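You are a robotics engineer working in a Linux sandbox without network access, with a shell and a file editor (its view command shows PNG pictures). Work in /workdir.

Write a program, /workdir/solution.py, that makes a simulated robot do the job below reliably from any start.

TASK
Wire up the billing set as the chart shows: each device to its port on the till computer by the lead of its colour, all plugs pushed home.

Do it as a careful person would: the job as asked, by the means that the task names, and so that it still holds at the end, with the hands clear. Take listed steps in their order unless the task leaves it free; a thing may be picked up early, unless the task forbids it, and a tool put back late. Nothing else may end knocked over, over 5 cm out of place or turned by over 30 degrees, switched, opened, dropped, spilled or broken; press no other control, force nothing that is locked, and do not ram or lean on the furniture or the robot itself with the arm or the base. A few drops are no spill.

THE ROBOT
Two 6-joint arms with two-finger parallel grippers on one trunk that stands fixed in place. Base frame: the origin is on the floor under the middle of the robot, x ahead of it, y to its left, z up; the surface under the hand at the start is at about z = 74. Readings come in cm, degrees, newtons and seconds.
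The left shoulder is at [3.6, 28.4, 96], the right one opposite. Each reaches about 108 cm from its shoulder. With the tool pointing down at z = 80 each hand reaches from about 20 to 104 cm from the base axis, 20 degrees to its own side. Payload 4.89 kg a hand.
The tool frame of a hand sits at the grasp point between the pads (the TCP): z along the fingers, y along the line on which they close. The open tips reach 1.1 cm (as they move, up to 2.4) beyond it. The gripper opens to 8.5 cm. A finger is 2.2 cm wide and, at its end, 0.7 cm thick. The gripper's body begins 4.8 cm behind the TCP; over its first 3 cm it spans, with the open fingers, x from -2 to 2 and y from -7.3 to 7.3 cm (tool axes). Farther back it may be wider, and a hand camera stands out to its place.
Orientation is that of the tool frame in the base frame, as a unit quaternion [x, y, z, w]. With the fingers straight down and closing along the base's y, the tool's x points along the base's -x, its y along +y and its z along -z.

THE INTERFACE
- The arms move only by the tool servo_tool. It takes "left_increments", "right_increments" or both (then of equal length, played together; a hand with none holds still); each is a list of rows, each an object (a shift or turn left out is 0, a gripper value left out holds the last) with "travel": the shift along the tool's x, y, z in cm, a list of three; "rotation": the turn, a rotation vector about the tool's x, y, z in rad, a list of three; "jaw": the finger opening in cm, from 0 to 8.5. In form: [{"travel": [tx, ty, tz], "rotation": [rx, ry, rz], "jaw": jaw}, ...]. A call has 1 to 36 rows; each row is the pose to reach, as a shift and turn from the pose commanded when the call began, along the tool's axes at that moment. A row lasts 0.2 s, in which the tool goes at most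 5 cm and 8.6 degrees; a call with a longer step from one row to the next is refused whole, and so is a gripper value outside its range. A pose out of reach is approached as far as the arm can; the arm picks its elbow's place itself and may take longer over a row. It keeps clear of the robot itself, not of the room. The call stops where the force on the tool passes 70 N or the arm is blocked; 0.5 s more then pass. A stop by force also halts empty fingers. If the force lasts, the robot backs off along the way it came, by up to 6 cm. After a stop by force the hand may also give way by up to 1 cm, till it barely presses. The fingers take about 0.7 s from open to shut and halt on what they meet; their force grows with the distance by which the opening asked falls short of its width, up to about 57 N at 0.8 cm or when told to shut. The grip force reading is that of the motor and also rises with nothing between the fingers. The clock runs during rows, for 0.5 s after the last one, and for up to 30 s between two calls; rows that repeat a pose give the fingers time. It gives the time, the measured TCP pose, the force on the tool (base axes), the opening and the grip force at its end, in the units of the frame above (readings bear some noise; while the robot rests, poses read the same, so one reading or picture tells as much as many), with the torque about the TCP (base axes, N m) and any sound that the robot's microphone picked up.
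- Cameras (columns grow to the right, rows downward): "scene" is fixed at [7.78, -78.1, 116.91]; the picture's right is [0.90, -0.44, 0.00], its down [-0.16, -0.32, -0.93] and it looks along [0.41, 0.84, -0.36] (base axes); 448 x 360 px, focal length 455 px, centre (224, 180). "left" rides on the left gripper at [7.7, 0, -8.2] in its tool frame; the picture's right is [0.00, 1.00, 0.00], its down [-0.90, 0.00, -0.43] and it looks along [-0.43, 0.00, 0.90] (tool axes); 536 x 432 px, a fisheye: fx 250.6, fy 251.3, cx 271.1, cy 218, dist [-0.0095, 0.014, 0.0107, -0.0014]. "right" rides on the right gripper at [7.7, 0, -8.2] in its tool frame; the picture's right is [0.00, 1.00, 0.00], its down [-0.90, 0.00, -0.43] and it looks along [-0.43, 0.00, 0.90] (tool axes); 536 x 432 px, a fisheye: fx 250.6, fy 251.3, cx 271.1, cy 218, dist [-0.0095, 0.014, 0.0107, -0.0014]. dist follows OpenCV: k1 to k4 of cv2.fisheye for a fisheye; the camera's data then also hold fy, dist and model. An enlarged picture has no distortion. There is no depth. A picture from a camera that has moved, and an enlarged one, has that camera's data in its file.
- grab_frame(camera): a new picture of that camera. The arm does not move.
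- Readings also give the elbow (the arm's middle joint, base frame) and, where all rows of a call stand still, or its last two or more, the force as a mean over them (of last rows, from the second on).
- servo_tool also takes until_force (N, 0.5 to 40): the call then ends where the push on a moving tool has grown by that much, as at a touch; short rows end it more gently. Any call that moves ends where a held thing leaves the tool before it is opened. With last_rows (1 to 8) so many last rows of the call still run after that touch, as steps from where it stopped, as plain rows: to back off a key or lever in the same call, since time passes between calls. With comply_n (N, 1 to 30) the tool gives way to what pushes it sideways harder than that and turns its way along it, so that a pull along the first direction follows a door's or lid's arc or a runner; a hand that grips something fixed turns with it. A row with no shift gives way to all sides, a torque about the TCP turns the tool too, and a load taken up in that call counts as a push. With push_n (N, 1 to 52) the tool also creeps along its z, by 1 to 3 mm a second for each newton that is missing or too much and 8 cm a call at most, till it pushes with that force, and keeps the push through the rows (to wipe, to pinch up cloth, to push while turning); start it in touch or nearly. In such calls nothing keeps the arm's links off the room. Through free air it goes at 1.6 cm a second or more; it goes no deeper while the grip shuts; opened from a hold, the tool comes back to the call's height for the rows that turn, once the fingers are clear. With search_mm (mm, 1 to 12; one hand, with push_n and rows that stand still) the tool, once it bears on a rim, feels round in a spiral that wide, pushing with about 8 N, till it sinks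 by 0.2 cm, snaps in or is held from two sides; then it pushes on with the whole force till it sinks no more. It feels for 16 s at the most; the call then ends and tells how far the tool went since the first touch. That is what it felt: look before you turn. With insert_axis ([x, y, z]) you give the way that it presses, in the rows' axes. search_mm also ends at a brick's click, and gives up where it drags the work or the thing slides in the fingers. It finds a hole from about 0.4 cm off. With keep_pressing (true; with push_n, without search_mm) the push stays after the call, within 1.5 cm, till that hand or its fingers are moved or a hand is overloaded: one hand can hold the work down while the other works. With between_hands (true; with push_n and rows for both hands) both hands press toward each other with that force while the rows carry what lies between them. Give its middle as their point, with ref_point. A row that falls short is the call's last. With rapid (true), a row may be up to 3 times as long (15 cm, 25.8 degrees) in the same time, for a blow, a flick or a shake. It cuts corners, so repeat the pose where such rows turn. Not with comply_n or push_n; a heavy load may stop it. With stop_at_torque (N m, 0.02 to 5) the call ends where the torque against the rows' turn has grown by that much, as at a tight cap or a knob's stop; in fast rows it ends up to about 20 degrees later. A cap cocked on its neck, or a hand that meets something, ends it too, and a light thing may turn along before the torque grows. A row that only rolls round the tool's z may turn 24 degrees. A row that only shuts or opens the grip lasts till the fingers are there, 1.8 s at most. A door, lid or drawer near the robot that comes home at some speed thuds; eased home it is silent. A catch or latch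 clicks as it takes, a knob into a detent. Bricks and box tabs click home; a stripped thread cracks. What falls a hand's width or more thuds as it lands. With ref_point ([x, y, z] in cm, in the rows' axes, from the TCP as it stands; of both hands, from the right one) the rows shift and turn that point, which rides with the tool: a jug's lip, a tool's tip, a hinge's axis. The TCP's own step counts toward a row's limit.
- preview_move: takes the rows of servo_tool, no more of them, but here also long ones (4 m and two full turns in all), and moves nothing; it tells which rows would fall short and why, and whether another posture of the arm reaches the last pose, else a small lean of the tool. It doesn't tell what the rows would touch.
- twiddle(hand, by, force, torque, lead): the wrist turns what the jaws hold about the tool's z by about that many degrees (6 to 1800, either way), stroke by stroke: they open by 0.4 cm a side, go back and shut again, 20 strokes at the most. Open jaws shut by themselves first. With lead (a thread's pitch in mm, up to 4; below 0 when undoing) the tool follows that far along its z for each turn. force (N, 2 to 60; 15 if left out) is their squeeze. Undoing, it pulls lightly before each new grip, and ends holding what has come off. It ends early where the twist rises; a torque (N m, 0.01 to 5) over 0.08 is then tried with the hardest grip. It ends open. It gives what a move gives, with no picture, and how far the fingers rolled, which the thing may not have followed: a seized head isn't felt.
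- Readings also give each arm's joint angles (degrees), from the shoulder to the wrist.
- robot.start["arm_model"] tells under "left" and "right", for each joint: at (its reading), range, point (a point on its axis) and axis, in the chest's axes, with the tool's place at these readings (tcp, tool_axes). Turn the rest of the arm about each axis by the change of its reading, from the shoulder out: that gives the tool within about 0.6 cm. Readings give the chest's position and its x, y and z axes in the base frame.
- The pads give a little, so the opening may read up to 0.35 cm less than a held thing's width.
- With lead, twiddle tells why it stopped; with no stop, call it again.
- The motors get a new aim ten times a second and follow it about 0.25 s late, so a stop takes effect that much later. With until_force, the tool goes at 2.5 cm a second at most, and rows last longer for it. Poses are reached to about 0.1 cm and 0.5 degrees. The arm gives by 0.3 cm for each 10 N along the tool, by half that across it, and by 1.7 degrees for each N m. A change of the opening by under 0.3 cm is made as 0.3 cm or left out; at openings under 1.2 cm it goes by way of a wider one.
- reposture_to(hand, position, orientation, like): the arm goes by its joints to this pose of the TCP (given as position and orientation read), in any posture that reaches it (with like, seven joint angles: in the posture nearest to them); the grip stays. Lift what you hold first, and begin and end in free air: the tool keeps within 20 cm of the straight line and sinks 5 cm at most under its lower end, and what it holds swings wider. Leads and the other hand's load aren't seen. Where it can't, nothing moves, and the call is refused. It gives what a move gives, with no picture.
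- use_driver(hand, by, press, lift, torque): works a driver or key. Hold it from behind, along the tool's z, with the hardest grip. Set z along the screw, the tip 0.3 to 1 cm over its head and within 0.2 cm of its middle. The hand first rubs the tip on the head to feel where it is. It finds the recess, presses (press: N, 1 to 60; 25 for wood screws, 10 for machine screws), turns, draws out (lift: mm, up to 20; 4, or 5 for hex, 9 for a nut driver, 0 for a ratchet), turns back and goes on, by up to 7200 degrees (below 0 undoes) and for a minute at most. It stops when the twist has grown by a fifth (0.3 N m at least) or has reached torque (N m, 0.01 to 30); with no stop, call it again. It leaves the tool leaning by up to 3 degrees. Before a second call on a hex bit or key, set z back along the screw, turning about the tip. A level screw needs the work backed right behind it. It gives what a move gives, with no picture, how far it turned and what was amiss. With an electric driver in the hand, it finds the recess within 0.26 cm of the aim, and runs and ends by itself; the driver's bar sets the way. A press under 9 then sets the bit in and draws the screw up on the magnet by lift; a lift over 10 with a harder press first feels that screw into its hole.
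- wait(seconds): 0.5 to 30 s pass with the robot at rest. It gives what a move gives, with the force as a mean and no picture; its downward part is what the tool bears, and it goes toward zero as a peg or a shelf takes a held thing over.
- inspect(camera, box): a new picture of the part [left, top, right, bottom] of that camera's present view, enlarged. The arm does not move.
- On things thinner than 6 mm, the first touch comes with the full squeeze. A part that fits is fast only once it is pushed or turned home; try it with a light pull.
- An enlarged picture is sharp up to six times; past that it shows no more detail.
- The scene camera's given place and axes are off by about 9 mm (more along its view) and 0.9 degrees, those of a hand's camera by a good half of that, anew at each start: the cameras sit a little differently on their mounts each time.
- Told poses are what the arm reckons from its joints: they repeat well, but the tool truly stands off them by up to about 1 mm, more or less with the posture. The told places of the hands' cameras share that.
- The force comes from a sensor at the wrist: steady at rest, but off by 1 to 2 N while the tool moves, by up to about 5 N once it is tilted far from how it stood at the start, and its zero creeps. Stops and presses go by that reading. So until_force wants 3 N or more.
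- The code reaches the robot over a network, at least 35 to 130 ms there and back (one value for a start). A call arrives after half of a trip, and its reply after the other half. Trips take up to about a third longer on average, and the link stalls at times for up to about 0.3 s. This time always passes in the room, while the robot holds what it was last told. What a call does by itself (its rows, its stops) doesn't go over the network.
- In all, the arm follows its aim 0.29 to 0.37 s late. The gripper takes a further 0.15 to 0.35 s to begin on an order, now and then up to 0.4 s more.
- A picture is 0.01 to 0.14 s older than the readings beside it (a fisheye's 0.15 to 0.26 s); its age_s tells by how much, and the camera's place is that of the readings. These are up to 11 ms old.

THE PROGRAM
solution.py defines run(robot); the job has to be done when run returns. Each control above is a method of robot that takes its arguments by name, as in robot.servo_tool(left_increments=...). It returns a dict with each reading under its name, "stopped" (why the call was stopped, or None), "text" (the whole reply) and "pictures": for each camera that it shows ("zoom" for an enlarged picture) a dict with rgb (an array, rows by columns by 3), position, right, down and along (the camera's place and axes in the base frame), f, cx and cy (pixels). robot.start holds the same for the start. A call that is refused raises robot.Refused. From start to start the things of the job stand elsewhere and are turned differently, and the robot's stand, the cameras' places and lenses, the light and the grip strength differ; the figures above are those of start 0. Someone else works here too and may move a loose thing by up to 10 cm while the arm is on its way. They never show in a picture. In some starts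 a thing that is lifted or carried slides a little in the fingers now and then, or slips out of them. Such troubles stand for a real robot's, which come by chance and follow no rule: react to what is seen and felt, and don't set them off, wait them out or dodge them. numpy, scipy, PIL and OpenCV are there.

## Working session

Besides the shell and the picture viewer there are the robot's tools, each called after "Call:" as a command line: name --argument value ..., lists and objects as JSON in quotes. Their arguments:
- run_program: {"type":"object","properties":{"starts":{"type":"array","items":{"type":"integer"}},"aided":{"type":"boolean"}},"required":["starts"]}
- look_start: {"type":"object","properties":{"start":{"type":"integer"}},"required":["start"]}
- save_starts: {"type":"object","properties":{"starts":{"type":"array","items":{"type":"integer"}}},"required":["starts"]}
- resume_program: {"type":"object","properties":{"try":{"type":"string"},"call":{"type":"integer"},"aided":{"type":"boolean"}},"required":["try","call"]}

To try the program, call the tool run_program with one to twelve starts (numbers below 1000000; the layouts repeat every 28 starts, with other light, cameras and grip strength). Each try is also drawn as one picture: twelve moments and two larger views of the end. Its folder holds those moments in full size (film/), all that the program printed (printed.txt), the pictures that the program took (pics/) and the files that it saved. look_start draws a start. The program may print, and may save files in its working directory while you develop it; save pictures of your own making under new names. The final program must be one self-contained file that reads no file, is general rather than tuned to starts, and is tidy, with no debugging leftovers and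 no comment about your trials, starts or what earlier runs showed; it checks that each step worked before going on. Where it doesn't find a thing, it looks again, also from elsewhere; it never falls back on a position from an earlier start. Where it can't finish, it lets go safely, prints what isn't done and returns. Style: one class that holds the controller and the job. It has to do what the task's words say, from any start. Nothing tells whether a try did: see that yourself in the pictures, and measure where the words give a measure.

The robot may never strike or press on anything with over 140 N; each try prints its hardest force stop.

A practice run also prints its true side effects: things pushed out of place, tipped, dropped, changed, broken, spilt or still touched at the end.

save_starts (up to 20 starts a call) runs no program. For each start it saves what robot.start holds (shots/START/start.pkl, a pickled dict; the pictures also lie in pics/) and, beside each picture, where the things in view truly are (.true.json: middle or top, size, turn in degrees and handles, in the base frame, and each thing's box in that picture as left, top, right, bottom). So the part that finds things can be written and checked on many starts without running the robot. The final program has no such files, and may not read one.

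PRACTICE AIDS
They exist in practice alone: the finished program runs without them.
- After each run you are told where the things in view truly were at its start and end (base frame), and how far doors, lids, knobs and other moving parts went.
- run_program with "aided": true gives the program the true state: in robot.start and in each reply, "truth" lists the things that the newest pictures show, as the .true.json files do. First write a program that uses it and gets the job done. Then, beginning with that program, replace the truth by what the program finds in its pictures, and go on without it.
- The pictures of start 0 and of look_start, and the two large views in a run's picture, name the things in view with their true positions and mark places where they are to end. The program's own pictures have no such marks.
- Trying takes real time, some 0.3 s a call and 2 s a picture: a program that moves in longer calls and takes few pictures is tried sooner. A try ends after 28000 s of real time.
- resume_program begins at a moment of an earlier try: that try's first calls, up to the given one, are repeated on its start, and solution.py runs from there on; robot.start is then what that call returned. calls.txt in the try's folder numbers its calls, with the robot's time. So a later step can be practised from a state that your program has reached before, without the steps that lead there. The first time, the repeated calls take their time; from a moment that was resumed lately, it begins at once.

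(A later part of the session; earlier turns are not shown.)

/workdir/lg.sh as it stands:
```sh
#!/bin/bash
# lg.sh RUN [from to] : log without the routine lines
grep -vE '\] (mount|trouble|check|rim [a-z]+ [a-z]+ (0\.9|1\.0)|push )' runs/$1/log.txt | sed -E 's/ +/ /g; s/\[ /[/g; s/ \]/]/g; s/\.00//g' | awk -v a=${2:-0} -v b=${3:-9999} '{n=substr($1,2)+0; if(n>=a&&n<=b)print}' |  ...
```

Call:
run_program --starts '[12,13,14,15,16,17,18,19,20,21,22,23]' --aided true

```text
start 12: the program ran to its end; ended at 484 s after 346 calls; force stops 0; side effects: none; picture: runs/017_start12/film.png
truly, at the start (base frame, cm): blue lead middle [43.1, 7.6, 74.3]; blue plug middle [38.7, 29.3, 74.5], turned 12.0 degrees; blue plug middle [47.7, -14.0, 74.6], turned -167.0 degrees; red lead middle [26.6, -8.9, 74.3]; red plug middle [25.8, 13.2, 74.5], turned 2.0 degrees; red plug middle [27.6, -31.0, 74.5], turned -178.0 degrees; green lead middle [45.8, -1.5, 74.3]; green plug middle [44.4, 20.5, 74.6], turned 4.0 degrees; green plug middle [47.3, -23.6, 74.6], turned -176.0 degrees; yellow lead middle [36.1, 0.8, 74.4]; yellow plug middle [31.0, 22.4, 74.7], turned 9.0 degrees; yellow plug middle [39.5, -21.0, 74.7], turned 177.0 degrees; white lead middle [34.5, -7.3, 74.3]; white plug middle [35.6, 14.8, 74.6], turned -3.0 degrees; white plug middle [33.8, -29.3, 74.6], turned 178.0 degrees; price display middle [59.2, -14.9, 83.0], turned -90.0 degrees
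truly, at the end (base frame, cm): blue lead middle [40.4, 14.4, 74.9]; blue plug middle [49.7, 28.8, 76.2], turned -90.0 degrees; blue plug middle [50.0, 4.0, 76.1], turned -86.0 degrees; red lead middle [40.3, 14.0, 75.2]; red plug middle [53.1, 16.2, 76.2], turned -93.0 degrees; red plug middle [50.1, 8.2, 76.2], turned -90.0 degrees; green lead middle [42.1, -5.5, 75.0]; green plug middle [50.1, -3.8, 76.2], turned -92.0 degrees; green plug middle [53.1, -14.8, 76.2], turned -91.0 degrees; yellow lead middle [39.4, -16.0, 74.9]; yellow plug middle [50.3, -7.9, 76.2], turned -90.0 degrees; yellow plug middle [51.3, -23.4, 76.2], turned -90.0 degrees; white lead middle [41.8, -15.6, 75.4]; white plug middle [50.1, 0.1, 76.2], turned -89.0 degrees; white plug middle [50.5, -31.3, 76.2], turned -92.0 degrees; slotted upright middle [53.5, 40.8, 86.2], turned -90.0 degrees

start 13: the program ran to its end; ended at 551 s after 385 calls; force stops 0; side effects: none; picture: runs/017_start13/film.png
truly, at the start (base frame, cm): blue lead middle [53.3, 9.8, 74.4]; blue plug middle [48.2, 31.3, 74.5], turned 13.0 degrees; blue plug middle [57.0, -11.9, 74.5], turned -174.0 degrees; red lead middle [35.0, 3.6, 74.3]; red plug middle [34.6, 25.7, 74.5], turned 1.0 degrees; red plug middle [35.5, -18.5, 74.5], turned -179.0 degrees; green lead middle [51.8, -1.0, 74.3]; green plug middle [53.6, 21.0, 74.9], turned -4.0 degrees; green plug middle [50.2, -23.1, 74.6], turned 175.0 degrees; yellow lead middle [40.0, -2.6, 74.3]; yellow plug middle [41.2, 19.7, 74.7], turned -3.0 degrees; yellow plug middle [38.9, -24.9, 74.7], turned 177.0 degrees; white lead middle [50.5, 11.1, 74.3]; white plug middle [57.0, 32.1, 74.6], turned -16.0 degrees; white plug middle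 [45.1, -10.2, 74.6], turned 167.0 degrees; card terminal middle [66.7, -18.7, 76.9], turned -88.0 degrees
truly, at the end (base frame, cm): blue lead middle [49.5, 21.1, 74.9]; blue plug middle [59.5, 33.1, 76.2], turned -86.0 degrees; blue plug middle [60.1, 9.2, 76.2], turned -90.0 degrees; red lead middle [50.3, 18.9, 75.1]; red plug middle [63.1, 20.7, 76.2], turned -92.0 degrees; red plug middle [60.1, 13.1, 76.2], turned -90.0 degrees; green lead middle [52.3, -1.7, 75.1]; green plug middle [60.1, 1.2, 76.2], turned -91.0 degrees; green plug middle [62.9, -10.3, 76.3], turned -94.0 degrees; yellow lead middle [49.4, -11.8, 75.0]; yellow plug middle [60.3, -2.8, 76.2], turned -90.0 degrees; yellow plug middle [61.2, -18.9, 76.2], turned -88.0 degrees; white lead middle [52.2, -10.0, 74.8]; white plug middle [60.1, 5.2, 76.2], turned -91.0 degrees; white plug middle [60.4, -25.3, 76.2], turned -96.0 degrees; price fence middle [38.0, 50.3, 76.1], turned -90.0 degrees

start 14: the program ran to its end; ended at 1415 s after 949 calls; force stops 3, the hardest at 71 N; side effects: none; picture: runs/017_start14/film.png
truly, at the start (base frame, cm): blue lead middle [44.2, 9.6, 74.3]; blue plug middle [42.0, 30.8, 74.5], turned -12.0 degrees; blue plug middle [50.8, -11.3, 74.5], turned -165.0 degrees; red lead middle [26.5, -4.9, 74.3]; red plug middle [26.6, 17.2, 74.5], turned 0.0 degrees; red plug middle [26.6, -26.9, 74.5], turned 180.0 degrees; green lead middle [42.7, -8.2, 74.3]; green plug middle [47.1, 13.4, 74.6], turned -17.0 degrees; green plug middle [40.4, -30.2, 74.6], turned 174.0 degrees; yellow lead middle [33.0, 8.6, 74.3]; yellow plug middle [36.6, 30.6, 74.7], turned -9.0 degrees; yellow plug middle [29.4, -13.4, 74.7], turned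 171.0 degrees; white lead middle [41.3, -2.8, 74.4]; white plug middle [37.5, 18.9, 74.6], turned 13.0 degrees; white plug middle [47.0, -24.0, 74.6], turned -159.0 degrees; price display middle [59.2, -14.9, 83.0], turned -90.0 degrees
truly, at the end (base frame, cm): blue lead middle [38.9, 13.1, 75.0]; blue plug middle [49.8, 27.9, 76.1], turned -88.0 degrees; blue plug middle [42.9, 4.5, 76.2], turned -97.0 degrees; red lead middle [37.9, 15.8, 75.0]; red plug middle [53.1, 16.0, 76.2], turned -92.0 degrees; red plug middle [43.8, 8.5, 76.2], turned -100.0 degrees; green lead middle [37.8, -5.2, 76.0]; green plug middle [41.4, -3.1, 76.2], turned -106.0 degrees; green plug middle [52.9, -14.9, 76.1], turned -95.0 degrees; yellow lead middle [40.0, -10.1, 82.1]; yellow plug middle [40.8, -7.1, 76.2], turned -103.0 degrees; yellow plug middle [44.8, -19.6, 76.2], turned -106.0 degrees; white lead middle [40.9, -8.1, 80.5]; white plug middle [42.2, 0.7, 76.1], turned -100.0 degrees; white plug middle [57.2, -12.8, 83.7], turned -99.0 degrees; slotted upright middle [53.5, 40.8, 86.2], turned -90.0 degrees
Not done: the white lead is not home in the power supply.

start 15: the program ran to its end; ended at 537 s after 381 calls; force stops 0; side effects: none; picture: runs/017_start15/film.png
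truly, at the start (base frame, cm): blue lead middle [56.5, 3.1, 74.3]; blue plug middle [57.0, 25.2, 74.5], turned -1.0 degrees; blue plug middle [56.1, -19.0, 74.5], turned 179.0 degrees; red lead middle [35.4, -9.9, 74.3]; red plug middle [35.6, 12.2, 74.5], turned 0.0 degrees; red plug middle [35.4, -32.0, 74.5], turned 180.0 degrees; green lead middle [52.3, -8.0, 74.3]; green plug middle [54.4, 14.0, 74.6], turned -5.0 degrees; green plug middle [50.4, -30.0, 74.6], turned 175.0 degrees; yellow lead middle [45.4, -0.1, 74.3]; yellow plug middle [48.0, 21.9, 74.7], turned 1.0 degrees; yellow plug middle [42.5, -22.0, 74.7], turned 178.0 degrees; white lead middle [44.9, -12.6, 74.4]; white plug middle [45.4, 9.5, 74.7], turned 0.0 degrees; white plug middle [43.4, -34.6, 74.6], turned 178.0 degrees; receipt printer middle [66.6, 21.2, 79.3], turned -91.0 degrees
truly, at the end (base frame, cm): blue lead middle [53.0, 7.4, 75.0]; blue plug middle [59.8, 23.4, 76.2], turned -92.0 degrees; blue plug middle [60.1, -0.8, 76.2], turned -89.0 degrees; red lead middle [50.4, 8.9, 75.0]; red plug middle [63.0, 10.9, 76.2], turned -91.0 degrees; red plug middle [60.1, 3.2, 76.2], turned -90.0 degrees; green lead middle [51.1, -11.8, 75.1]; green plug middle [60.1, -8.8, 76.2], turned -91.0 degrees; green plug middle [63.1, -19.7, 76.2], turned -89.0 degrees; yellow lead middle [49.3, -21.1, 75.0]; yellow plug middle [60.2, -12.7, 76.2], turned -91.0 degrees; yellow plug middle [61.3, -28.4, 76.2], turned -90.0 degrees; white lead middle [52.4, -17.3, 75.2]; white plug middle [60.1, -4.7, 76.2], turned -92.0 degrees; white plug middle [60.4, -34.7, 76.2], turned -102.0 degrees; price fence middle [38.0, 40.3, 76.1], turned -90.0 degrees

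start 16: the program ran to its end; ended at 1558 s after 1216 calls; force stops 0; side effects: none; picture: runs/017_start16/film.png
truly, at the start (base frame, cm): blue lead middle [42.2, 3.5, 74.3]; blue plug middle [43.3, 25.5, 74.5], turned -3.0 degrees; blue plug middle [41.1, -18.6, 74.5], turned 177.0 degrees; red lead middle [26.5, -4.8, 74.3]; red plug middle [27.5, 17.3, 74.5], turned -2.0 degrees; red plug middle [25.6, -26.9, 74.5], turned 178.0 degrees; green lead middle [47.3, -8.4, 74.3]; green plug middle [47.0, 13.6, 74.6], turned 1.0 degrees; green plug middle [47.7, -30.5, 74.6], turned -179.0 degrees; yellow lead middle [31.3, 1.5, 74.3]; yellow plug middle [31.8, 23.8, 74.7], turned -1.0 degrees; yellow plug middle [30.8, -20.8, 74.7], turned 179.0 degrees; white lead middle [36.9, -8.7, 74.3]; white plug middle [34.8, 13.3, 74.6], turned 5.0 degrees; white plug middle [38.9, -30.7, 74.6], turned -175.0 degrees; price display middle [59.2, -14.9, 83.0], turned -90.0 degrees
truly, at the end (base frame, cm): blue lead middle [43.5, 11.4, 75.6]; blue plug middle [49.3, 28.3, 76.2], turned -85.0 degrees; blue plug middle [50.1, 4.3, 76.2], turned -89.0 degrees; red lead middle [40.3, 13.8, 75.1]; red plug middle [53.1, 15.9, 76.2], turned -91.0 degrees; red plug middle [50.1, 8.3, 76.2], turned -90.0 degrees; green lead middle [40.4, -10.8, 74.9]; green plug middle [50.1, -3.7, 76.2], turned -90.0 degrees; green plug middle [53.1, -14.8, 76.2], turned -90.0 degrees; yellow lead middle [39.4, -16.0, 74.9]; yellow plug middle [50.3, -7.7, 76.2], turned -90.0 degrees; yellow plug middle [51.3, -23.4, 76.2], turned -89.0 degrees; white lead middle [40.8, -14.0, 75.0]; white plug middle [50.0, 0.4, 76.2], turned -92.0 degrees; white plug middle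 [48.3, -31.7, 74.6], turned -118.0 degrees; slotted upright middle [53.5, 40.8, 86.2], turned -90.0 degrees
Not done: the white lead is not home in the power supply.

start 17: the program ran to its end; ended at 453 s after 338 calls; force stops 0; side effects: none; picture: runs/017_start17/film.png
truly, at the start (base frame, cm): blue lead middle [52.6, 11.7, 74.3]; blue plug middle [52.5, 33.8, 74.5], turned 0.0 degrees; blue plug middle [52.7, -10.4, 74.5], turned -180.0 degrees; red lead middle [32.3, 7.8, 74.3]; red plug middle [34.4, 29.8, 74.6], turned -10.0 degrees; red plug middle [31.6, -14.3, 74.5], turned 177.0 degrees; green lead middle [46.6, 2.7, 74.3]; green plug middle [49.1, 24.6, 74.6], turned -7.0 degrees; green plug middle [44.2, -19.2, 74.6], turned 176.0 degrees; yellow lead middle [33.4, 15.9, 74.3]; yellow plug middle [32.6, 38.2, 74.7], turned 1.0 degrees; yellow plug middle [33.9, -6.4, 74.7], turned -179.0 degrees; white lead middle [43.9, 11.2, 74.4]; white plug middle [41.5, 33.2, 74.6], turned 6.0 degrees; white plug middle [46.3, -10.7, 74.7], turned -175.0 degrees; slotted upright middle [58.5, 50.8, 86.2], turned -90.0 degrees
truly, at the end (base frame, cm): blue lead middle [47.3, 22.4, 74.9]; blue plug middle [54.1, 38.3, 76.2], turned -88.0 degrees; blue plug middle [55.1, 14.2, 76.2], turned -89.0 degrees; red lead middle [45.4, 24.0, 75.0]; red plug middle [58.1, 25.9, 76.2], turned -92.0 degrees; red plug middle [55.1, 18.2, 76.2], turned -89.0 degrees; green lead middle [49.1, 5.4, 75.5]; green plug middle [55.1, 6.3, 76.2], turned -91.0 degrees; green plug middle [58.1, -4.9, 76.2], turned -91.0 degrees; yellow lead middle [44.3, -6.4, 75.0]; yellow plug middle [55.3, 2.2, 76.2], turned -90.0 degrees; yellow plug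 middle [56.2, -13.4, 76.2], turned -90.0 degrees; white lead middle [47.1, -4.5, 75.1]; white plug middle [55.1, 10.2, 76.2], turned -90.0 degrees; white plug middle [54.7, -21.3, 76.2], turned -91.0 degrees; back panel middle [46.7, 55.3, 79.4], turned -90.0 degrees

start 18: the program ran to its end; ended at 462 s after 326 calls; force stops 0; side effects: none; picture: runs/017_start18/film.png
truly, at the start (base frame, cm): blue lead middle [53.1, -2.6, 74.3]; blue plug middle [50.9, 19.3, 74.5], turned 16.0 degrees; blue plug middle [53.8, -24.7, 74.5], turned -176.0 degrees; red lead middle [34.1, -11.4, 74.3]; red plug middle [33.6, 10.7, 74.5], turned 1.0 degrees; red plug middle [34.7, -33.4, 74.5], turned -179.0 degrees; green lead middle [51.0, -11.7, 74.3]; green plug middle [49.9, 10.4, 74.6], turned 6.0 degrees; green plug middle [51.4, -33.8, 74.6], turned -179.0 degrees; yellow lead middle [36.0, 1.2, 74.3]; yellow plug middle [34.3, 23.4, 74.7], turned 4.0 degrees; yellow plug middle [37.7, -21.1, 74.7], turned -176.0 degrees; white lead middle [41.6, -10.5, 74.3]; white plug middle [40.7, 11.7, 74.6], turned 2.0 degrees; white plug middle [42.4, -32.6, 74.6], turned -178.0 degrees; bar code reader middle [64.2, 10.8, 80.7], turned -90.0 degrees
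truly, at the end (base frame, cm): blue lead middle [48.4, 6.1, 75.6]; blue plug middle [54.1, 23.2, 76.2], turned -83.0 degrees; blue plug middle [55.1, -0.6, 76.2], turned -88.0 degrees; red lead middle [45.2, 8.7, 75.2]; red plug middle [58.1, 10.8, 76.2], turned -91.0 degrees; red plug middle [55.1, 3.5, 76.2], turned -90.0 degrees; green lead middle [45.4, -16.0, 74.9]; green plug middle [55.1, -8.5, 76.2], turned -90.0 degrees; green plug middle [58.1, -19.9, 76.2], turned -89.0 degrees; yellow lead middle [44.4, -20.9, 74.9]; yellow plug middle [55.3, -12.4, 76.2], turned -92.0 degrees; yellow plug middle [56.2, -28.7, 76.2], turned -89.0 degrees; white lead middle [47.2, -20.1, 75.4]; white plug middle [55.0, -4.5, 76.2], turned -91.0 degrees; white plug middle [55.6, -36.4, 76.2], turned -91.0 degrees; back panel middle [46.7, 40.3, 79.4], turned -90.0 degrees

start 19: the program ran to its end; ended at 591 s after 427 calls; force stops 0; side effects: none; picture: runs/017_start19/film.png
truly, at the start (base frame, cm): blue lead middle [46.4, -5.6, 74.3]; blue plug middle [44.1, 16.4, 74.5], turned 6.0 degrees; blue plug middle [48.6, -27.6, 74.5], turned -174.0 degrees; red lead middle [25.7, -9.6, 74.3]; red plug middle [26.9, 12.5, 74.5], turned -3.0 degrees; red plug middle [24.6, -31.6, 74.5], turned 177.0 degrees; green lead middle [42.6, -15.0, 74.3]; green plug middle [43.3, 7.0, 74.6], turned -2.0 degrees; green plug middle [42.0, -37.2, 74.6], turned 178.0 degrees; yellow lead middle [33.9, -6.3, 74.3]; yellow plug middle [36.6, 15.8, 74.7], turned -7.0 degrees; yellow plug middle [31.2, -28.4, 74.7], turned 173.0 degrees; white lead middle [37.0, -16.2, 74.3]; white plug middle [36.4, 5.9, 74.6], turned 1.0 degrees; white plug middle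 [37.5, -38.3, 74.6], turned -179.0 degrees; bar code reader middle [56.8, 6.3, 80.7], turned -93.0 degrees
truly, at the end (base frame, cm): blue lead middle [43.6, 1.4, 75.7]; blue plug middle [48.8, 18.7, 76.2], turned -82.0 degrees; blue plug middle [50.0, -5.7, 76.2], turned -88.0 degrees; red lead middle [40.2, 4.1, 75.2]; red plug middle [53.0, 6.3, 76.2], turned -93.0 degrees; red plug middle [50.0, -1.7, 76.2], turned -90.0 degrees; green lead middle [40.4, -20.7, 74.9]; green plug middle [50.1, -13.7, 76.2], turned -90.0 degrees; green plug middle [53.1, -24.9, 76.2], turned -89.0 degrees; yellow lead middle [39.3, -25.8, 74.9]; yellow plug middle [50.2, -17.6, 76.2], turned -91.0 degrees; yellow plug middle [51.2, -33.4, 76.2], turned -90.0 degrees; white lead middle [41.5, -25.2, 75.4]; white plug middle [50.0, -9.6, 76.2], turned -90.0 degrees; white plug middle [48.4, -41.8, 76.2], turned -87.0 degrees; slotted upright middle [53.5, 30.8, 86.2], turned -90.0 degrees

start 20: the program ran to its end; ended at 480 s after 348 calls; force stops 0; side effects: none; picture: runs/017_start20/film.png
truly, at the start (base frame, cm): blue lead middle [41.1, 4.7, 74.3]; blue plug middle [41.1, 26.8, 74.5], turned 0.0 degrees; blue plug middle [41.0, -17.4, 74.5], turned 180.0 degrees; red lead middle [26.7, -2.9, 74.3]; red plug middle [23.2, 18.8, 74.5], turned 20.0 degrees; red plug middle [26.6, -24.8, 74.5], turned 177.0 degrees; green lead middle [46.5, -5.7, 74.3]; green plug middle [48.0, 16.3, 74.6], turned -4.0 degrees; green plug middle [45.2, -27.8, 74.6], turned 176.0 degrees; yellow lead middle [30.3, 6.6, 74.3]; yellow plug middle [29.2, 28.8, 74.7], turned 2.0 degrees; yellow plug middle [30.9, -15.7, 74.7], turned -178.0 degrees; white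 lead middle [36.1, -3.5, 74.3]; white plug middle [34.6, 18.6, 74.6], turned 4.0 degrees; white plug middle [37.5, -25.6, 74.6], turned -176.0 degrees; price display middle [59.2, -14.9, 83.0], turned -90.0 degrees
truly, at the end (base frame, cm): blue lead middle [39.7, 16.7, 74.8]; blue plug middle [49.9, 28.3, 76.2], turned -91.0 degrees; blue plug middle [50.0, 4.4, 76.1], turned -91.0 degrees; red lead middle [40.3, 13.8, 75.1]; red plug middle [53.1, 15.8, 76.2], turned -90.0 degrees; red plug middle [50.1, 8.4, 76.2], turned -90.0 degrees; green lead middle [40.3, -10.1, 74.8]; green plug middle [50.1, -3.7, 76.2], turned -90.0 degrees; green plug middle [53.1, -14.9, 76.2], turned -90.0 degrees; yellow lead middle [39.2, -15.9, 75.1]; yellow plug middle [50.2, -7.6, 76.2], turned -91.0 degrees; yellow plug middle [51.2, -23.1, 76.1], turned -89.0 degrees; white lead middle [42.0, -15.6, 75.1]; white plug middle [50.1, 0.3, 76.2], turned -89.0 degrees; white plug middle [50.5, -31.2, 76.2], turned -90.0 degrees; slotted upright middle [53.5, 40.8, 86.2], turned -90.0 degrees

start 21: the program ran to its end; ended at 411 s after 307 calls; force stops 0; side effects: none; picture: runs/017_start21/film.png
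truly, at the start (base frame, cm): blue lead middle [49.2, 9.6, 74.3]; blue plug middle [48.5, 31.7, 74.5], turned 2.0 degrees; blue plug middle [48.9, -12.5, 74.5], turned 177.0 degrees; red lead middle [35.2, 8.1, 74.3]; red plug middle [35.9, 30.2, 74.5], turned -2.0 degrees; red plug middle [34.6, -13.9, 74.5], turned 178.0 degrees; green lead middle [52.7, 2.7, 74.3]; green plug middle [54.1, 24.7, 74.6], turned -5.0 degrees; green plug middle [50.5, -19.3, 74.6], turned 165.0 degrees; yellow lead middle [41.2, 12.6, 74.3]; yellow plug middle [41.2, 34.9, 74.7], turned 0.0 degrees; yellow plug middle [41.3, -9.7, 74.7], turned -180.0 degrees; white lead middle [43.0, 1.1, 74.3]; white plug middle [43.4, 23.3, 74.6], turned -1.0 degrees; white plug middle [42.5, -21.0, 74.6], turned 179.0 degrees; price display middle [69.2, -9.9, 83.0], turned -90.0 degrees
truly, at the end (base frame, cm): blue lead middle [49.8, 21.7, 74.9]; blue plug middle [59.8, 33.7, 76.2], turned -91.0 degrees; blue plug middle [60.1, 9.2, 76.2], turned -90.0 degrees; red lead middle [49.5, 18.7, 75.1]; red plug middle [61.6, 21.3, 76.2], turned -90.0 degrees; red plug middle [60.1, 13.2, 76.2], turned -90.0 degrees; green lead middle [50.3, -5.4, 74.8]; green plug middle [60.1, 1.2, 76.2], turned -90.0 degrees; green plug middle [63.1, -9.9, 76.2], turned -89.0 degrees; yellow lead middle [49.4, -10.8, 74.9]; yellow plug middle [60.3, -2.8, 76.2], turned -91.0 degrees; yellow plug middle [61.2, -18.4, 76.2], turned -90.0 degrees; white lead middle [51.9, -10.7, 75.4]; white plug middle [60.1, 5.2, 76.1], turned -89.0 degrees; white plug middle [60.5, -26.4, 76.2], turned -91.0 degrees; price fence middle [38.0, 50.3, 76.1], turned -90.0 degrees

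start 22: the program ran to its end; ended at 478 s after 346 calls; force stops 0; side effects: none; picture: runs/017_start22/film.png
truly, at the start (base frame, cm): blue lead middle [52.7, 0.1, 74.3]; blue plug middle [49.4, 22.0, 74.5], turned 9.0 degrees; blue plug middle [56.0, -21.7, 74.5], turned -171.0 degrees; red lead middle [36.9, -12.7, 74.3]; red plug middle [35.0, 9.4, 74.5], turned 5.0 degrees; red plug middle [38.9, -34.7, 74.5], turned -175.0 degrees; green lead middle [52.1, -11.6, 74.3]; green plug middle [52.5, 10.5, 74.6], turned 0.0 degrees; green plug middle [51.9, -33.7, 74.6], turned 179.0 degrees; yellow lead middle [41.4, 2.0, 74.3]; yellow plug middle [39.7, 24.2, 74.7], turned 4.0 degrees; yellow plug middle [43.1, -20.2, 74.7], turned -176.0 degrees; white lead middle [45.4, -8.3, 74.3]; white plug middle [43.5, 13.7, 74.6], turned 5.0 degrees; white plug middle [47.2, -30.4, 74.6], turned -175.0 degrees; slotted upright middle [63.5, 35.8, 86.2], turned -90.0 degrees
truly, at the end (base frame, cm): blue lead middle [48.2, 10.2, 74.8]; blue plug middle [56.2, 23.4, 76.2], turned -92.0 degrees; blue plug middle [60.0, -0.8, 76.2], turned -89.0 degrees; red lead middle [50.2, 8.9, 75.1]; red plug middle [63.0, 10.9, 76.2], turned -92.0 degrees; red plug middle [60.1, 3.3, 76.2], turned -90.0 degrees; green lead middle [52.9, -9.1, 75.2]; green plug middle [60.1, -8.7, 76.2], turned -91.0 degrees; green plug middle [63.1, -19.8, 76.2], turned -92.0 degrees; yellow lead middle [49.4, -21.4, 75.0]; yellow plug middle [60.3, -12.7, 76.2], turned -90.0 degrees; yellow plug middle [61.3, -28.4, 76.2], turned -90.0 degrees; white lead middle [52.1, -20.7, 74.8]; white plug middle [60.1, -4.8, 76.2], turned -89.0 degrees; white plug middle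 [60.5, -36.3, 76.2], turned -91.0 degrees; price fence middle [38.0, 40.3, 76.1], turned -90.0 degrees

start 23: the program ran to its end; ended at 1153 s after 766 calls; force stops 0; side effects: none; picture: runs/017_start23/film.png
truly, at the start (base frame, cm): blue lead middle [45.5, 8.2, 74.3]; blue plug middle [44.2, 30.3, 74.5], turned 3.0 degrees; blue plug middle [46.9, -13.9, 74.5], turned -177.0 degrees; red lead middle [29.8, -3.6, 74.3]; red plug middle [27.8, 18.4, 74.5], turned 5.0 degrees; red plug middle [31.9, -25.6, 74.5], turned -175.0 degrees; green lead middle [44.1, -5.4, 74.3]; green plug middle [47.4, 16.4, 74.6], turned -15.0 degrees; green plug middle [43.3, -27.5, 74.6], turned 180.0 degrees; yellow lead middle [35.2, 4.4, 74.3]; yellow plug middle [37.6, 26.6, 74.7], turned -6.0 degrees; yellow plug middle [32.8, -17.7, 74.7], turned 174.0 degrees; white lead middle [37.4, -5.7, 74.3]; white plug middle [37.8, 16.4, 74.6], turned -3.0 degrees; white plug middle [37.9, -27.9, 74.6], turned -178.0 degrees; bar code reader middle [59.1, 15.8, 80.7], turned -90.0 degrees
truly, at the end (base frame, cm): blue lead middle [41.4, 13.3, 74.9]; blue plug middle [48.7, 28.5, 76.2], turned -93.0 degrees; blue plug middle [50.0, 4.4, 76.3], turned -86.0 degrees; red lead middle [40.2, 13.5, 75.0]; red plug middle [53.1, 15.9, 76.2], turned -91.0 degrees; red plug middle [49.9, 8.4, 76.2], turned -88.0 degrees; green lead middle [42.3, -8.1, 75.4]; green plug middle [50.0, -3.5, 76.2], turned -92.0 degrees; green plug middle [52.6, -17.3, 76.2], turned -78.0 degrees; yellow lead middle [43.2, -9.5, 75.3]; yellow plug middle [50.2, -7.6, 76.2], turned -89.0 degrees; yellow plug middle [51.2, -23.3, 76.2], turned -92.0 degrees; white lead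 middle [39.9, -10.8, 75.1]; white plug middle [50.0, 0.6, 76.1], turned -93.0 degrees; white plug middle [46.9, -27.8, 76.2], turned -110.0 degrees; slotted upright middle [53.5, 40.8, 86.2], turned -90.0 degrees
```

```bash
cd /workdir && sed -i 's/(mount|trouble|check|/(mount|check|/' lg.sh && W=210 ./lg.sh 017_start14 0 470 | grep -v survey | head -60
```

```text
[22 29s] seek red True 0.90 [52.85 15.75 2.] 0 None
[22 29s] seek blue True 0.95 [48.98 26.77 2.81] 0 None
[23 29s] seek white True 0.92 [51.78 -31.37 0.75] 0.02 None
[23 29s] seek green True 0.68 [54.23 -14.91 -0.74] 0.01 None
[23 29s] seek yellow True 0.92 [52.29 -23.38 0.16] 0.01 None
[26 33s] order gbwyr -6.29 {b:1.33 w:0 g:0 y:0} {b:g}
[34 44s] lift green () 0
[74 103s] order wbyr -2.38 {b:1.33 w:0 y:0} {b:g w:g g:w}
[82 113s] lift white (green) 0
[122 175s] order byr -1.49 {b:1.33 y:0} {b:wg w:g g:w}
[123 175s] tug blue 14.69 left [46.39 4.24 -59.74] 0.40 [28.54 -2.26 -59.74]
[142 215s] order byr -1.50 {b:1.43 y:0} {b:g w:g g:w y:b}
[150 225s] grasp blue () {left:(1.72 76.75) right:(1.68 77.01)}
[150 225s] lift blue (green) 2.60
[177 280s] PUSH FAILED blue device -1.0:2 -0.8:12 -0.6:14 -0.3:12 -0.0:8 0.3:8 0.5:7 0.8:7 1.0:7 1.3:8 1.6:6 1.7:10 1.7:16 1.9:20 1.9:24 2.1:24 2.2:33 SEARCH [2.13 0.79 0.53] None None
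[178 283s] SHORT sight {left:([-0.43 0.03 -0.17] [0.5 0. -5.9])}
[182 290s] FORCE present ([-0.7 0.4 -0.5] [3.2 -7.2 -2.9])
[200 315s] seek blue True 0.96 [49.71 26.72 2.37] 0 [51.23 26.9 2.96]
[201 315s] seek white False 0.60 [56.53 -20.23 6.37] 0.09 [51.9 -31.37 0.52]
[201 315s] seek yellow True 0.92 [51.96 -20.9 -12.59] 0.01 [52.3 -23.37 -0.23]
[203 318s] seek white False 0.84 [55.71 -23. -16.6] 0.12 [51.9 -31.37 0.52]
[205 320s] seek white False 0.72 [60.92 -20.83 -7.11] 0.09 [51.9 -31.37 0.52]
[207 322s] seek white False 0.51 [57.34 -18.55 2.82] 0.12 [51.9 -31.37 0.52]
[209 325s] CHECK blue device [0.08 0.03 0.22] 0.02 0.66 0.65
[211 327s] CHECK blue device [-0.03 0.03 -0.39] 0.02 0.67 0.65
[213 329s] CHECK blue device [0. -0.04 0.44] 0.01 0.63 0.65
[217 341s] take seated blue device 0.65 1.72
[232 371s] SHORT push row 2 (left hand): it sank and bears again, or is held from two {left:([-0.75 0.04 -0.14] [-6.6 3.1 1.6])}
[239 382s] order yr -1.49 {r:0 y:0} {b:wg w:g g:w}
[247 393s] lift yellow () 0
[279 450s] SHORT push row 2 (left hand): it sank and bears again, or is held from two {left:([-1.08 -0.03 -0.14] [-5.7 3. 3.4])}
[285 458s] seek blue True 0.95 [51.31 27.99 -2.36] 0.01 [51.16 28.47 2.37]
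[286 458s] seek white False 0.61 [56.53 -20.26 6.67] 0.11 [51.9 -31.37 0.52]
[288 461s] seek white False 0.85 [55.72 -23.02 -16.68] 0.12 [51.9 -31.37 0.52]
[290 464s] seek white False 0.73 [60.91 -20.86 -6.91] 0.08 [51.9 -31.37 0.52]
[292 466s] seek white False 0.46 [56.84 -20.86 0.13] 0.13 [51.9 -31.37 0.52]
[295 468s] order r 0 {r:0} {b:wg w:gy}
[303 479s] lift red () 0
[343 538s] seek white False 0.68 [56.01 -22.32 8.8] 0.10 [51.9 -31.37 0.52]
[345 541s] seek white False 0.84 [56.13 -21.06 -13.74] 0.12 [51.9 -31.37 0.52]
[347 543s] seek white False 0.69 [60.92 -20.88 -7.35] 0.08 [51.9 -31.37 0.52]
[349 545s] seek white False 0.49 [56.9 -20.65 0.17] 0.14 [51.9 -31.37 0.52]
[369 565s] CHECK white device [-1.48 -3.79 1.65] 0.01 0.17 0.30
[371 567s] CHECK white device [-1.65 -3.71 9.07] 0.04 0.14 -0.20
[373 569s] CHECK white device [-1.45 -1.84 -11.11] 0.10 0.12 0.20
[376 572s] order w 1 {w:1.33} {b:r w:gy g:y}
[377 572s] tug white 8.90 right [45.39 -15.56 -59.74] 0.40 [34.67 -24.56 -59.74]
[385 592s] SHORT tug row 29 (right hand): the force on the tool changed by as much as {right:([-0.37 -0.38 0.05] [1.1 1. -0.1])}
[393 601s] seek white True 0.98 [43.71 -27.3 -16.49] 0.01 [48.78 -38.87 0.52]
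[393 601s] seek yellow True 0.75 [50.39 -23.16 2.22] 0.01 [51.94 -20.91 -12.54]
[396 605s] order w 1 {w:2.33} {b:rwg w:bgy g:bwy y:bwg}
[397 605s] tug white 8.06 right [33.79 -20.96 -53.97] 0.40 [26.13 -14.53 -53.97]
[405 620s] SHORT tug row 7 (right hand): the force on the tool changed by as much as {right:([-5.74 4.72 0.04] [-0.7 1.8 0.2])}
[409 627s] FORCE release ([-1.2 0.5 0.6] [6.7 3.3 -6.6])
[411 630s] seek till True 3.29 [46.27 -2.07 1.24] 0.04 [51.53 0.27 -0.03]
[413 630s] seek white True 0.87 [42.04 -25.55 -24.21] 0.01 [43.71 -27.3 -16.49]
[413 630s] seek green False 0.28 [54.32 -15.1 0.46] 0.01 [54.34 -14.89 -0.73]
[413 630s] seek yellow True 0.89 [48.21 -21.94 -3.44] 0.01 [50.39 -23.16 2.22]
[418 635s] order w 1 {w:3.33} {b:rwg w:bgy g:bwy}
[419 635s] tug white 7.58 right [32.39 -20.96 -22.62] 0.40 [28.89 -14.9 -22.62]
```

```bash
cd /workdir && python3 pl.py '017_start14' 0,1,2,3,4,5,6,7,8 3 .6 -q
```

```text
(no output)
```

View /workdir/view/a.png

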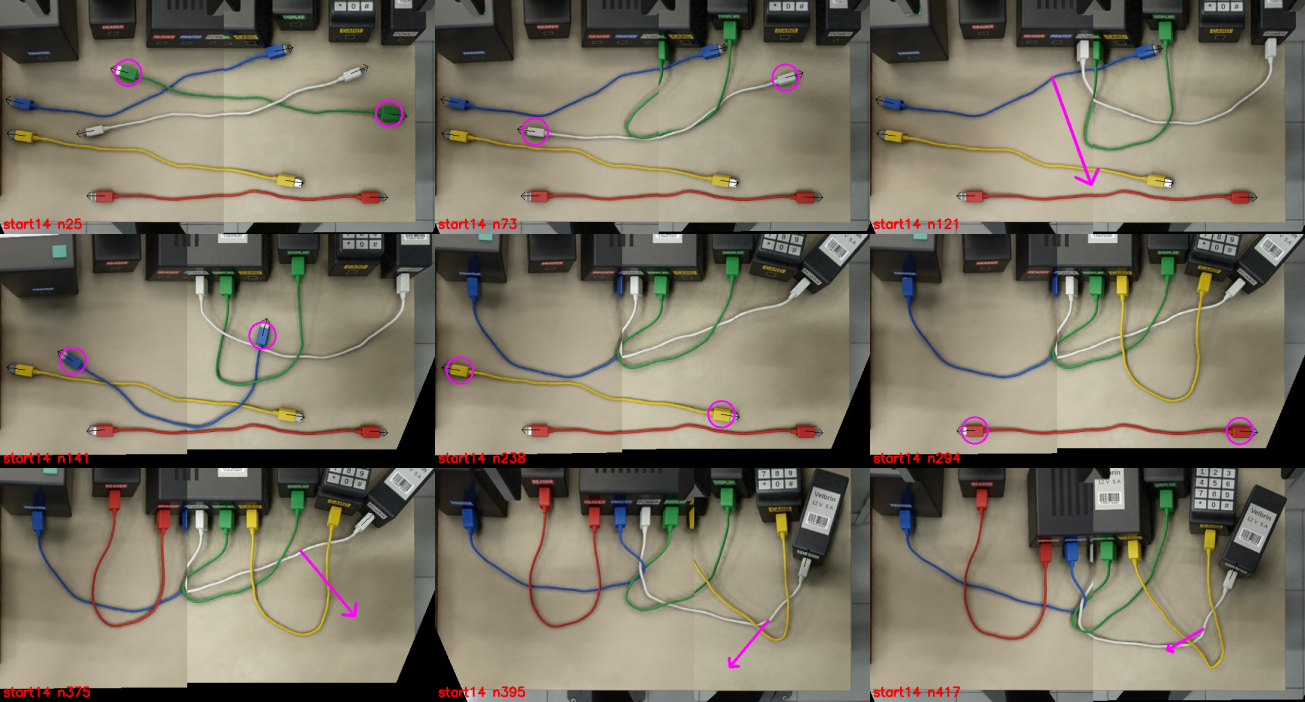

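```bash
cd /workdir && W=170 ./lg.sh 017_start16 30 400 | grep -vE 'survey|lift' | head -24; echo; W=170 ./lg.sh 017_start23 24 500 | grep -vE 'survey|seek' | head -40
```

```text
[46 64s] order gbwyr -8.13 {b:0 w:0 g:1 y:0} {b:g}
[68 102s] SHORT push row 2 (right hand): it sank and bears again, or is held from two {right:([-1.34 0.09 -0.44] [-5.4 -1.5 3.7])}
[95 137s] order bwyr -3.98 {b:0 w:0 y:0} {b:g w:g}
[103 147s] grasp blue () {left:(1.68 76.71) right:(1.68 76.98)}
[136 208s] SHORT push row 2 (right hand): it sank and bears again, or is held from two {right:([-1.56 0.2 -0.45] [-3. -1.7 0.3])}
[142 215s] seek blue True 0.89 [51.22 28.32 -1.72] 0.03 [51.51 28.64 0.83]
[146 218s] order ywr -2.03 {r:1.33 w:0.51 y:0} {w:bg}
[168 253s] SHORT push row 2 (right hand): it sank and bears again, or is held from two {right:([-1.75 0.15 -0.41] [-4.3 -2.6 4.2])}
[194 287s] order wr 0.30 {r:1.33 w:0.51} {w:bgy g:y}
[202 296s] grasp white () {left:(1.31 77.02) right:(1.29 76.72)}
[216 332s] PUSH FAILED white device -1.2:6 -1.2:18 -1.1:24 -1.1:32 SEARCH [-1.24 -0.76 0.64] None None
[217 334s] SHORT sight {right:([-0.31 0.07 -0.28] [0.1 -0.2 -0.3])}
[239 363s] seek blue True 0.90 [50.96 26.72 7.16] 0.03 [51.23 28.28 -1.68]
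[240 363s] seek white True 0.91 [51.39 -31.34 0.54] 0.04 [52.18 -31.24 0.77]
[242 366s] CHECK white device [0.16 0. -0.93] 0.01 0.24 0.20
[244 368s] CHECK white device [-0.03 0.06 -1.06] 0.01 0.23 0.15
[246 371s] CHECK white device [0.03 -0.07 -0.77] 0.01 0.16 -0.15
[250 382s] FORCE take_seated ([-13.4 0.6 15.9] [0.2 -0.1 -0.5])
[250 382s] take seated blue device 0 1.73
[257 392s] order wr -0.50 {r:1.33 w:0.16} {b:w w:b g:wy y:w}
[278 436s] PUSH FAILED white device -1.1:5 -0.6:5 -0.6:17 -0.5:23 -0.5:29 SEARCH [-0.5 0.19 0.47] None None
[279 438s] SHORT sight {right:([-0.37 0.04 -0.32] [0.9 0. 0.1])}
[285 444s] seek blue True 0.91 [50.82 28.47 2.29] 0.03 [50.72 28.62 7.16]
[288 448s] CHECK white device [0.1 0.05 -0.81] 0.01 0.30 0.55

[26 30s] order gwybr 3.87 {b:1.33 w:0.25 g:0 y:0.11} {b:g}
[34 41s] lift green () 0
[67 105s] SHORT push row 2 (left hand): it sank and bears again, or is held from two {left:([-0.44 -0.25 -0.22] [-3.7 3.4 2.8])}
[67 105s] PUSH FAILED green till -1.0:-0 -0.7:7 -0.6:11 -0.4:12 -0.4:17 -0.2:20 -0.2:29 SEARCH [0.22 0.33 0.33] None stopped in row 2 (left hand): it sank and bears again
[68 106s] SHORT sight row 5 (left hand): the force on the tool changed by as much as w {left:([-1.7 -0.32 -0.06] [-5.8 0.2 0.])}
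[77 117s] CHECK green till [-0.23 0.32 -0.88] 0.02 0.56 0.95
[79 119s] CHECK green till [0.01 0.02 -1.5] 0.02 0.50 0.95
[81 121s] CHECK green till [-0.02 0.06 0.27] 0.02 0.44 0.90
[85 132s] take seated green till 0.95 2.01
[94 159s] PUSH FAILED green till -0.8:8 -0.7:14 -0.4:15 -0.4:20 -0.4:26 -0.4:33 SEARCH [-0.32 0.26 0.17] None None
[95 161s] SHORT sight {right:([-0.33 -0.14 -0.56] [0. 0.2 -0.2])}
[101 167s] order wybr 7.38 {b:1.33 w:0.24 y:0.11} {b:g w:g y:g}
[109 177s] grasp white () {left:(1.29 76.99) right:(1.32 76.70)}
[109 177s] lift white (green) 0
[156 244s] CHECK green till [0.13 -0.1 0.01] 0.02 0.32 0.50
[158 246s] CHECK green till [-0.06 0.01 -0.89] 0.02 0.28 0.25
[160 248s] CHECK green till [0.01 0.04 0.91] 0.02 0.28 0.40
[164 259s] take seated green till 0.50 0
[170 266s] order ybr 10.01 {b:1.33 y:0.11} {b:wg g:w y:g}
[178 275s] grasp yellow () {left:(1.58 76.75) right:(1.58 77.03)}
[178 275s] lift yellow (green) 0
[221 338s] CHECK green till [-0.03 -0.04 0.02] 0.02 0.32 0.50
[223 339s] CHECK green till [-0.03 -0.03 -0.85] 0.02 0.29 0.40
[225 342s] CHECK green till [0.02 0.05 0.92] 0.02 0.28 0.35
[229 352s] take seated green till 0.50 0
[235 359s] order br 11.65 {b:1.33} {b:wg w:y g:wy}
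[236 359s] tug blue 5.23 right [46.95 -13.46 -86.] 1.70 [37.45 -29.91 -96.44]
[244 378s] SHORT tug row 26 (right hand): the force on the tool changed by as much as {right:([-3.21 -5.58 -0.09] [0.8 -0.4 0.3])}
[254 391s] CHECK green till [-0.17 -0.42 1.46] 0.02 0 0.25
[256 393s] CHECK green till [0.03 -0.02 0.48] 0.02 0 0.05
[258 395s] CHECK green till [0.02 0.02 2.15] 0.02 0 -0.05
[261 397s] order gbr 12.47 {b:2.33 g:1.33} {b:wy w:gy g:y y:g}
[262 397s] tug green 9.62 right [38.25 -12.46 50.19] 0.40 [33.25 -21.12 50.19]
[281 426s] order gbr 11.45 {b:2.33 g:1.11} {b:wy w:gy y:g}
[287 434s] grasp green () {right:(2.01 77.02)}
[287 434s] lift green () 0
[313 465s] guess blue [41.05 -24.66 -93.18]
[313 465s] order br 13.27 {b:2.33} {b:wgy w:gy y:g}
[314 465s] tug blue 12.26 right [41.85 -13.86 75.96] 0.40 [27.3 -1.65 75.96]
[322 490s] SHORT tug row 21 (right hand): the force on the tool changed by as much as {right:([-6.86 5.65 0.02] [0.4 -1.5 0.2])}
```

```bash
cd /workdir && python3 pl.py '017_start16,017_start23' 0,1,2,3,4,5 3 .55 -q
```

```text
(no output)
```

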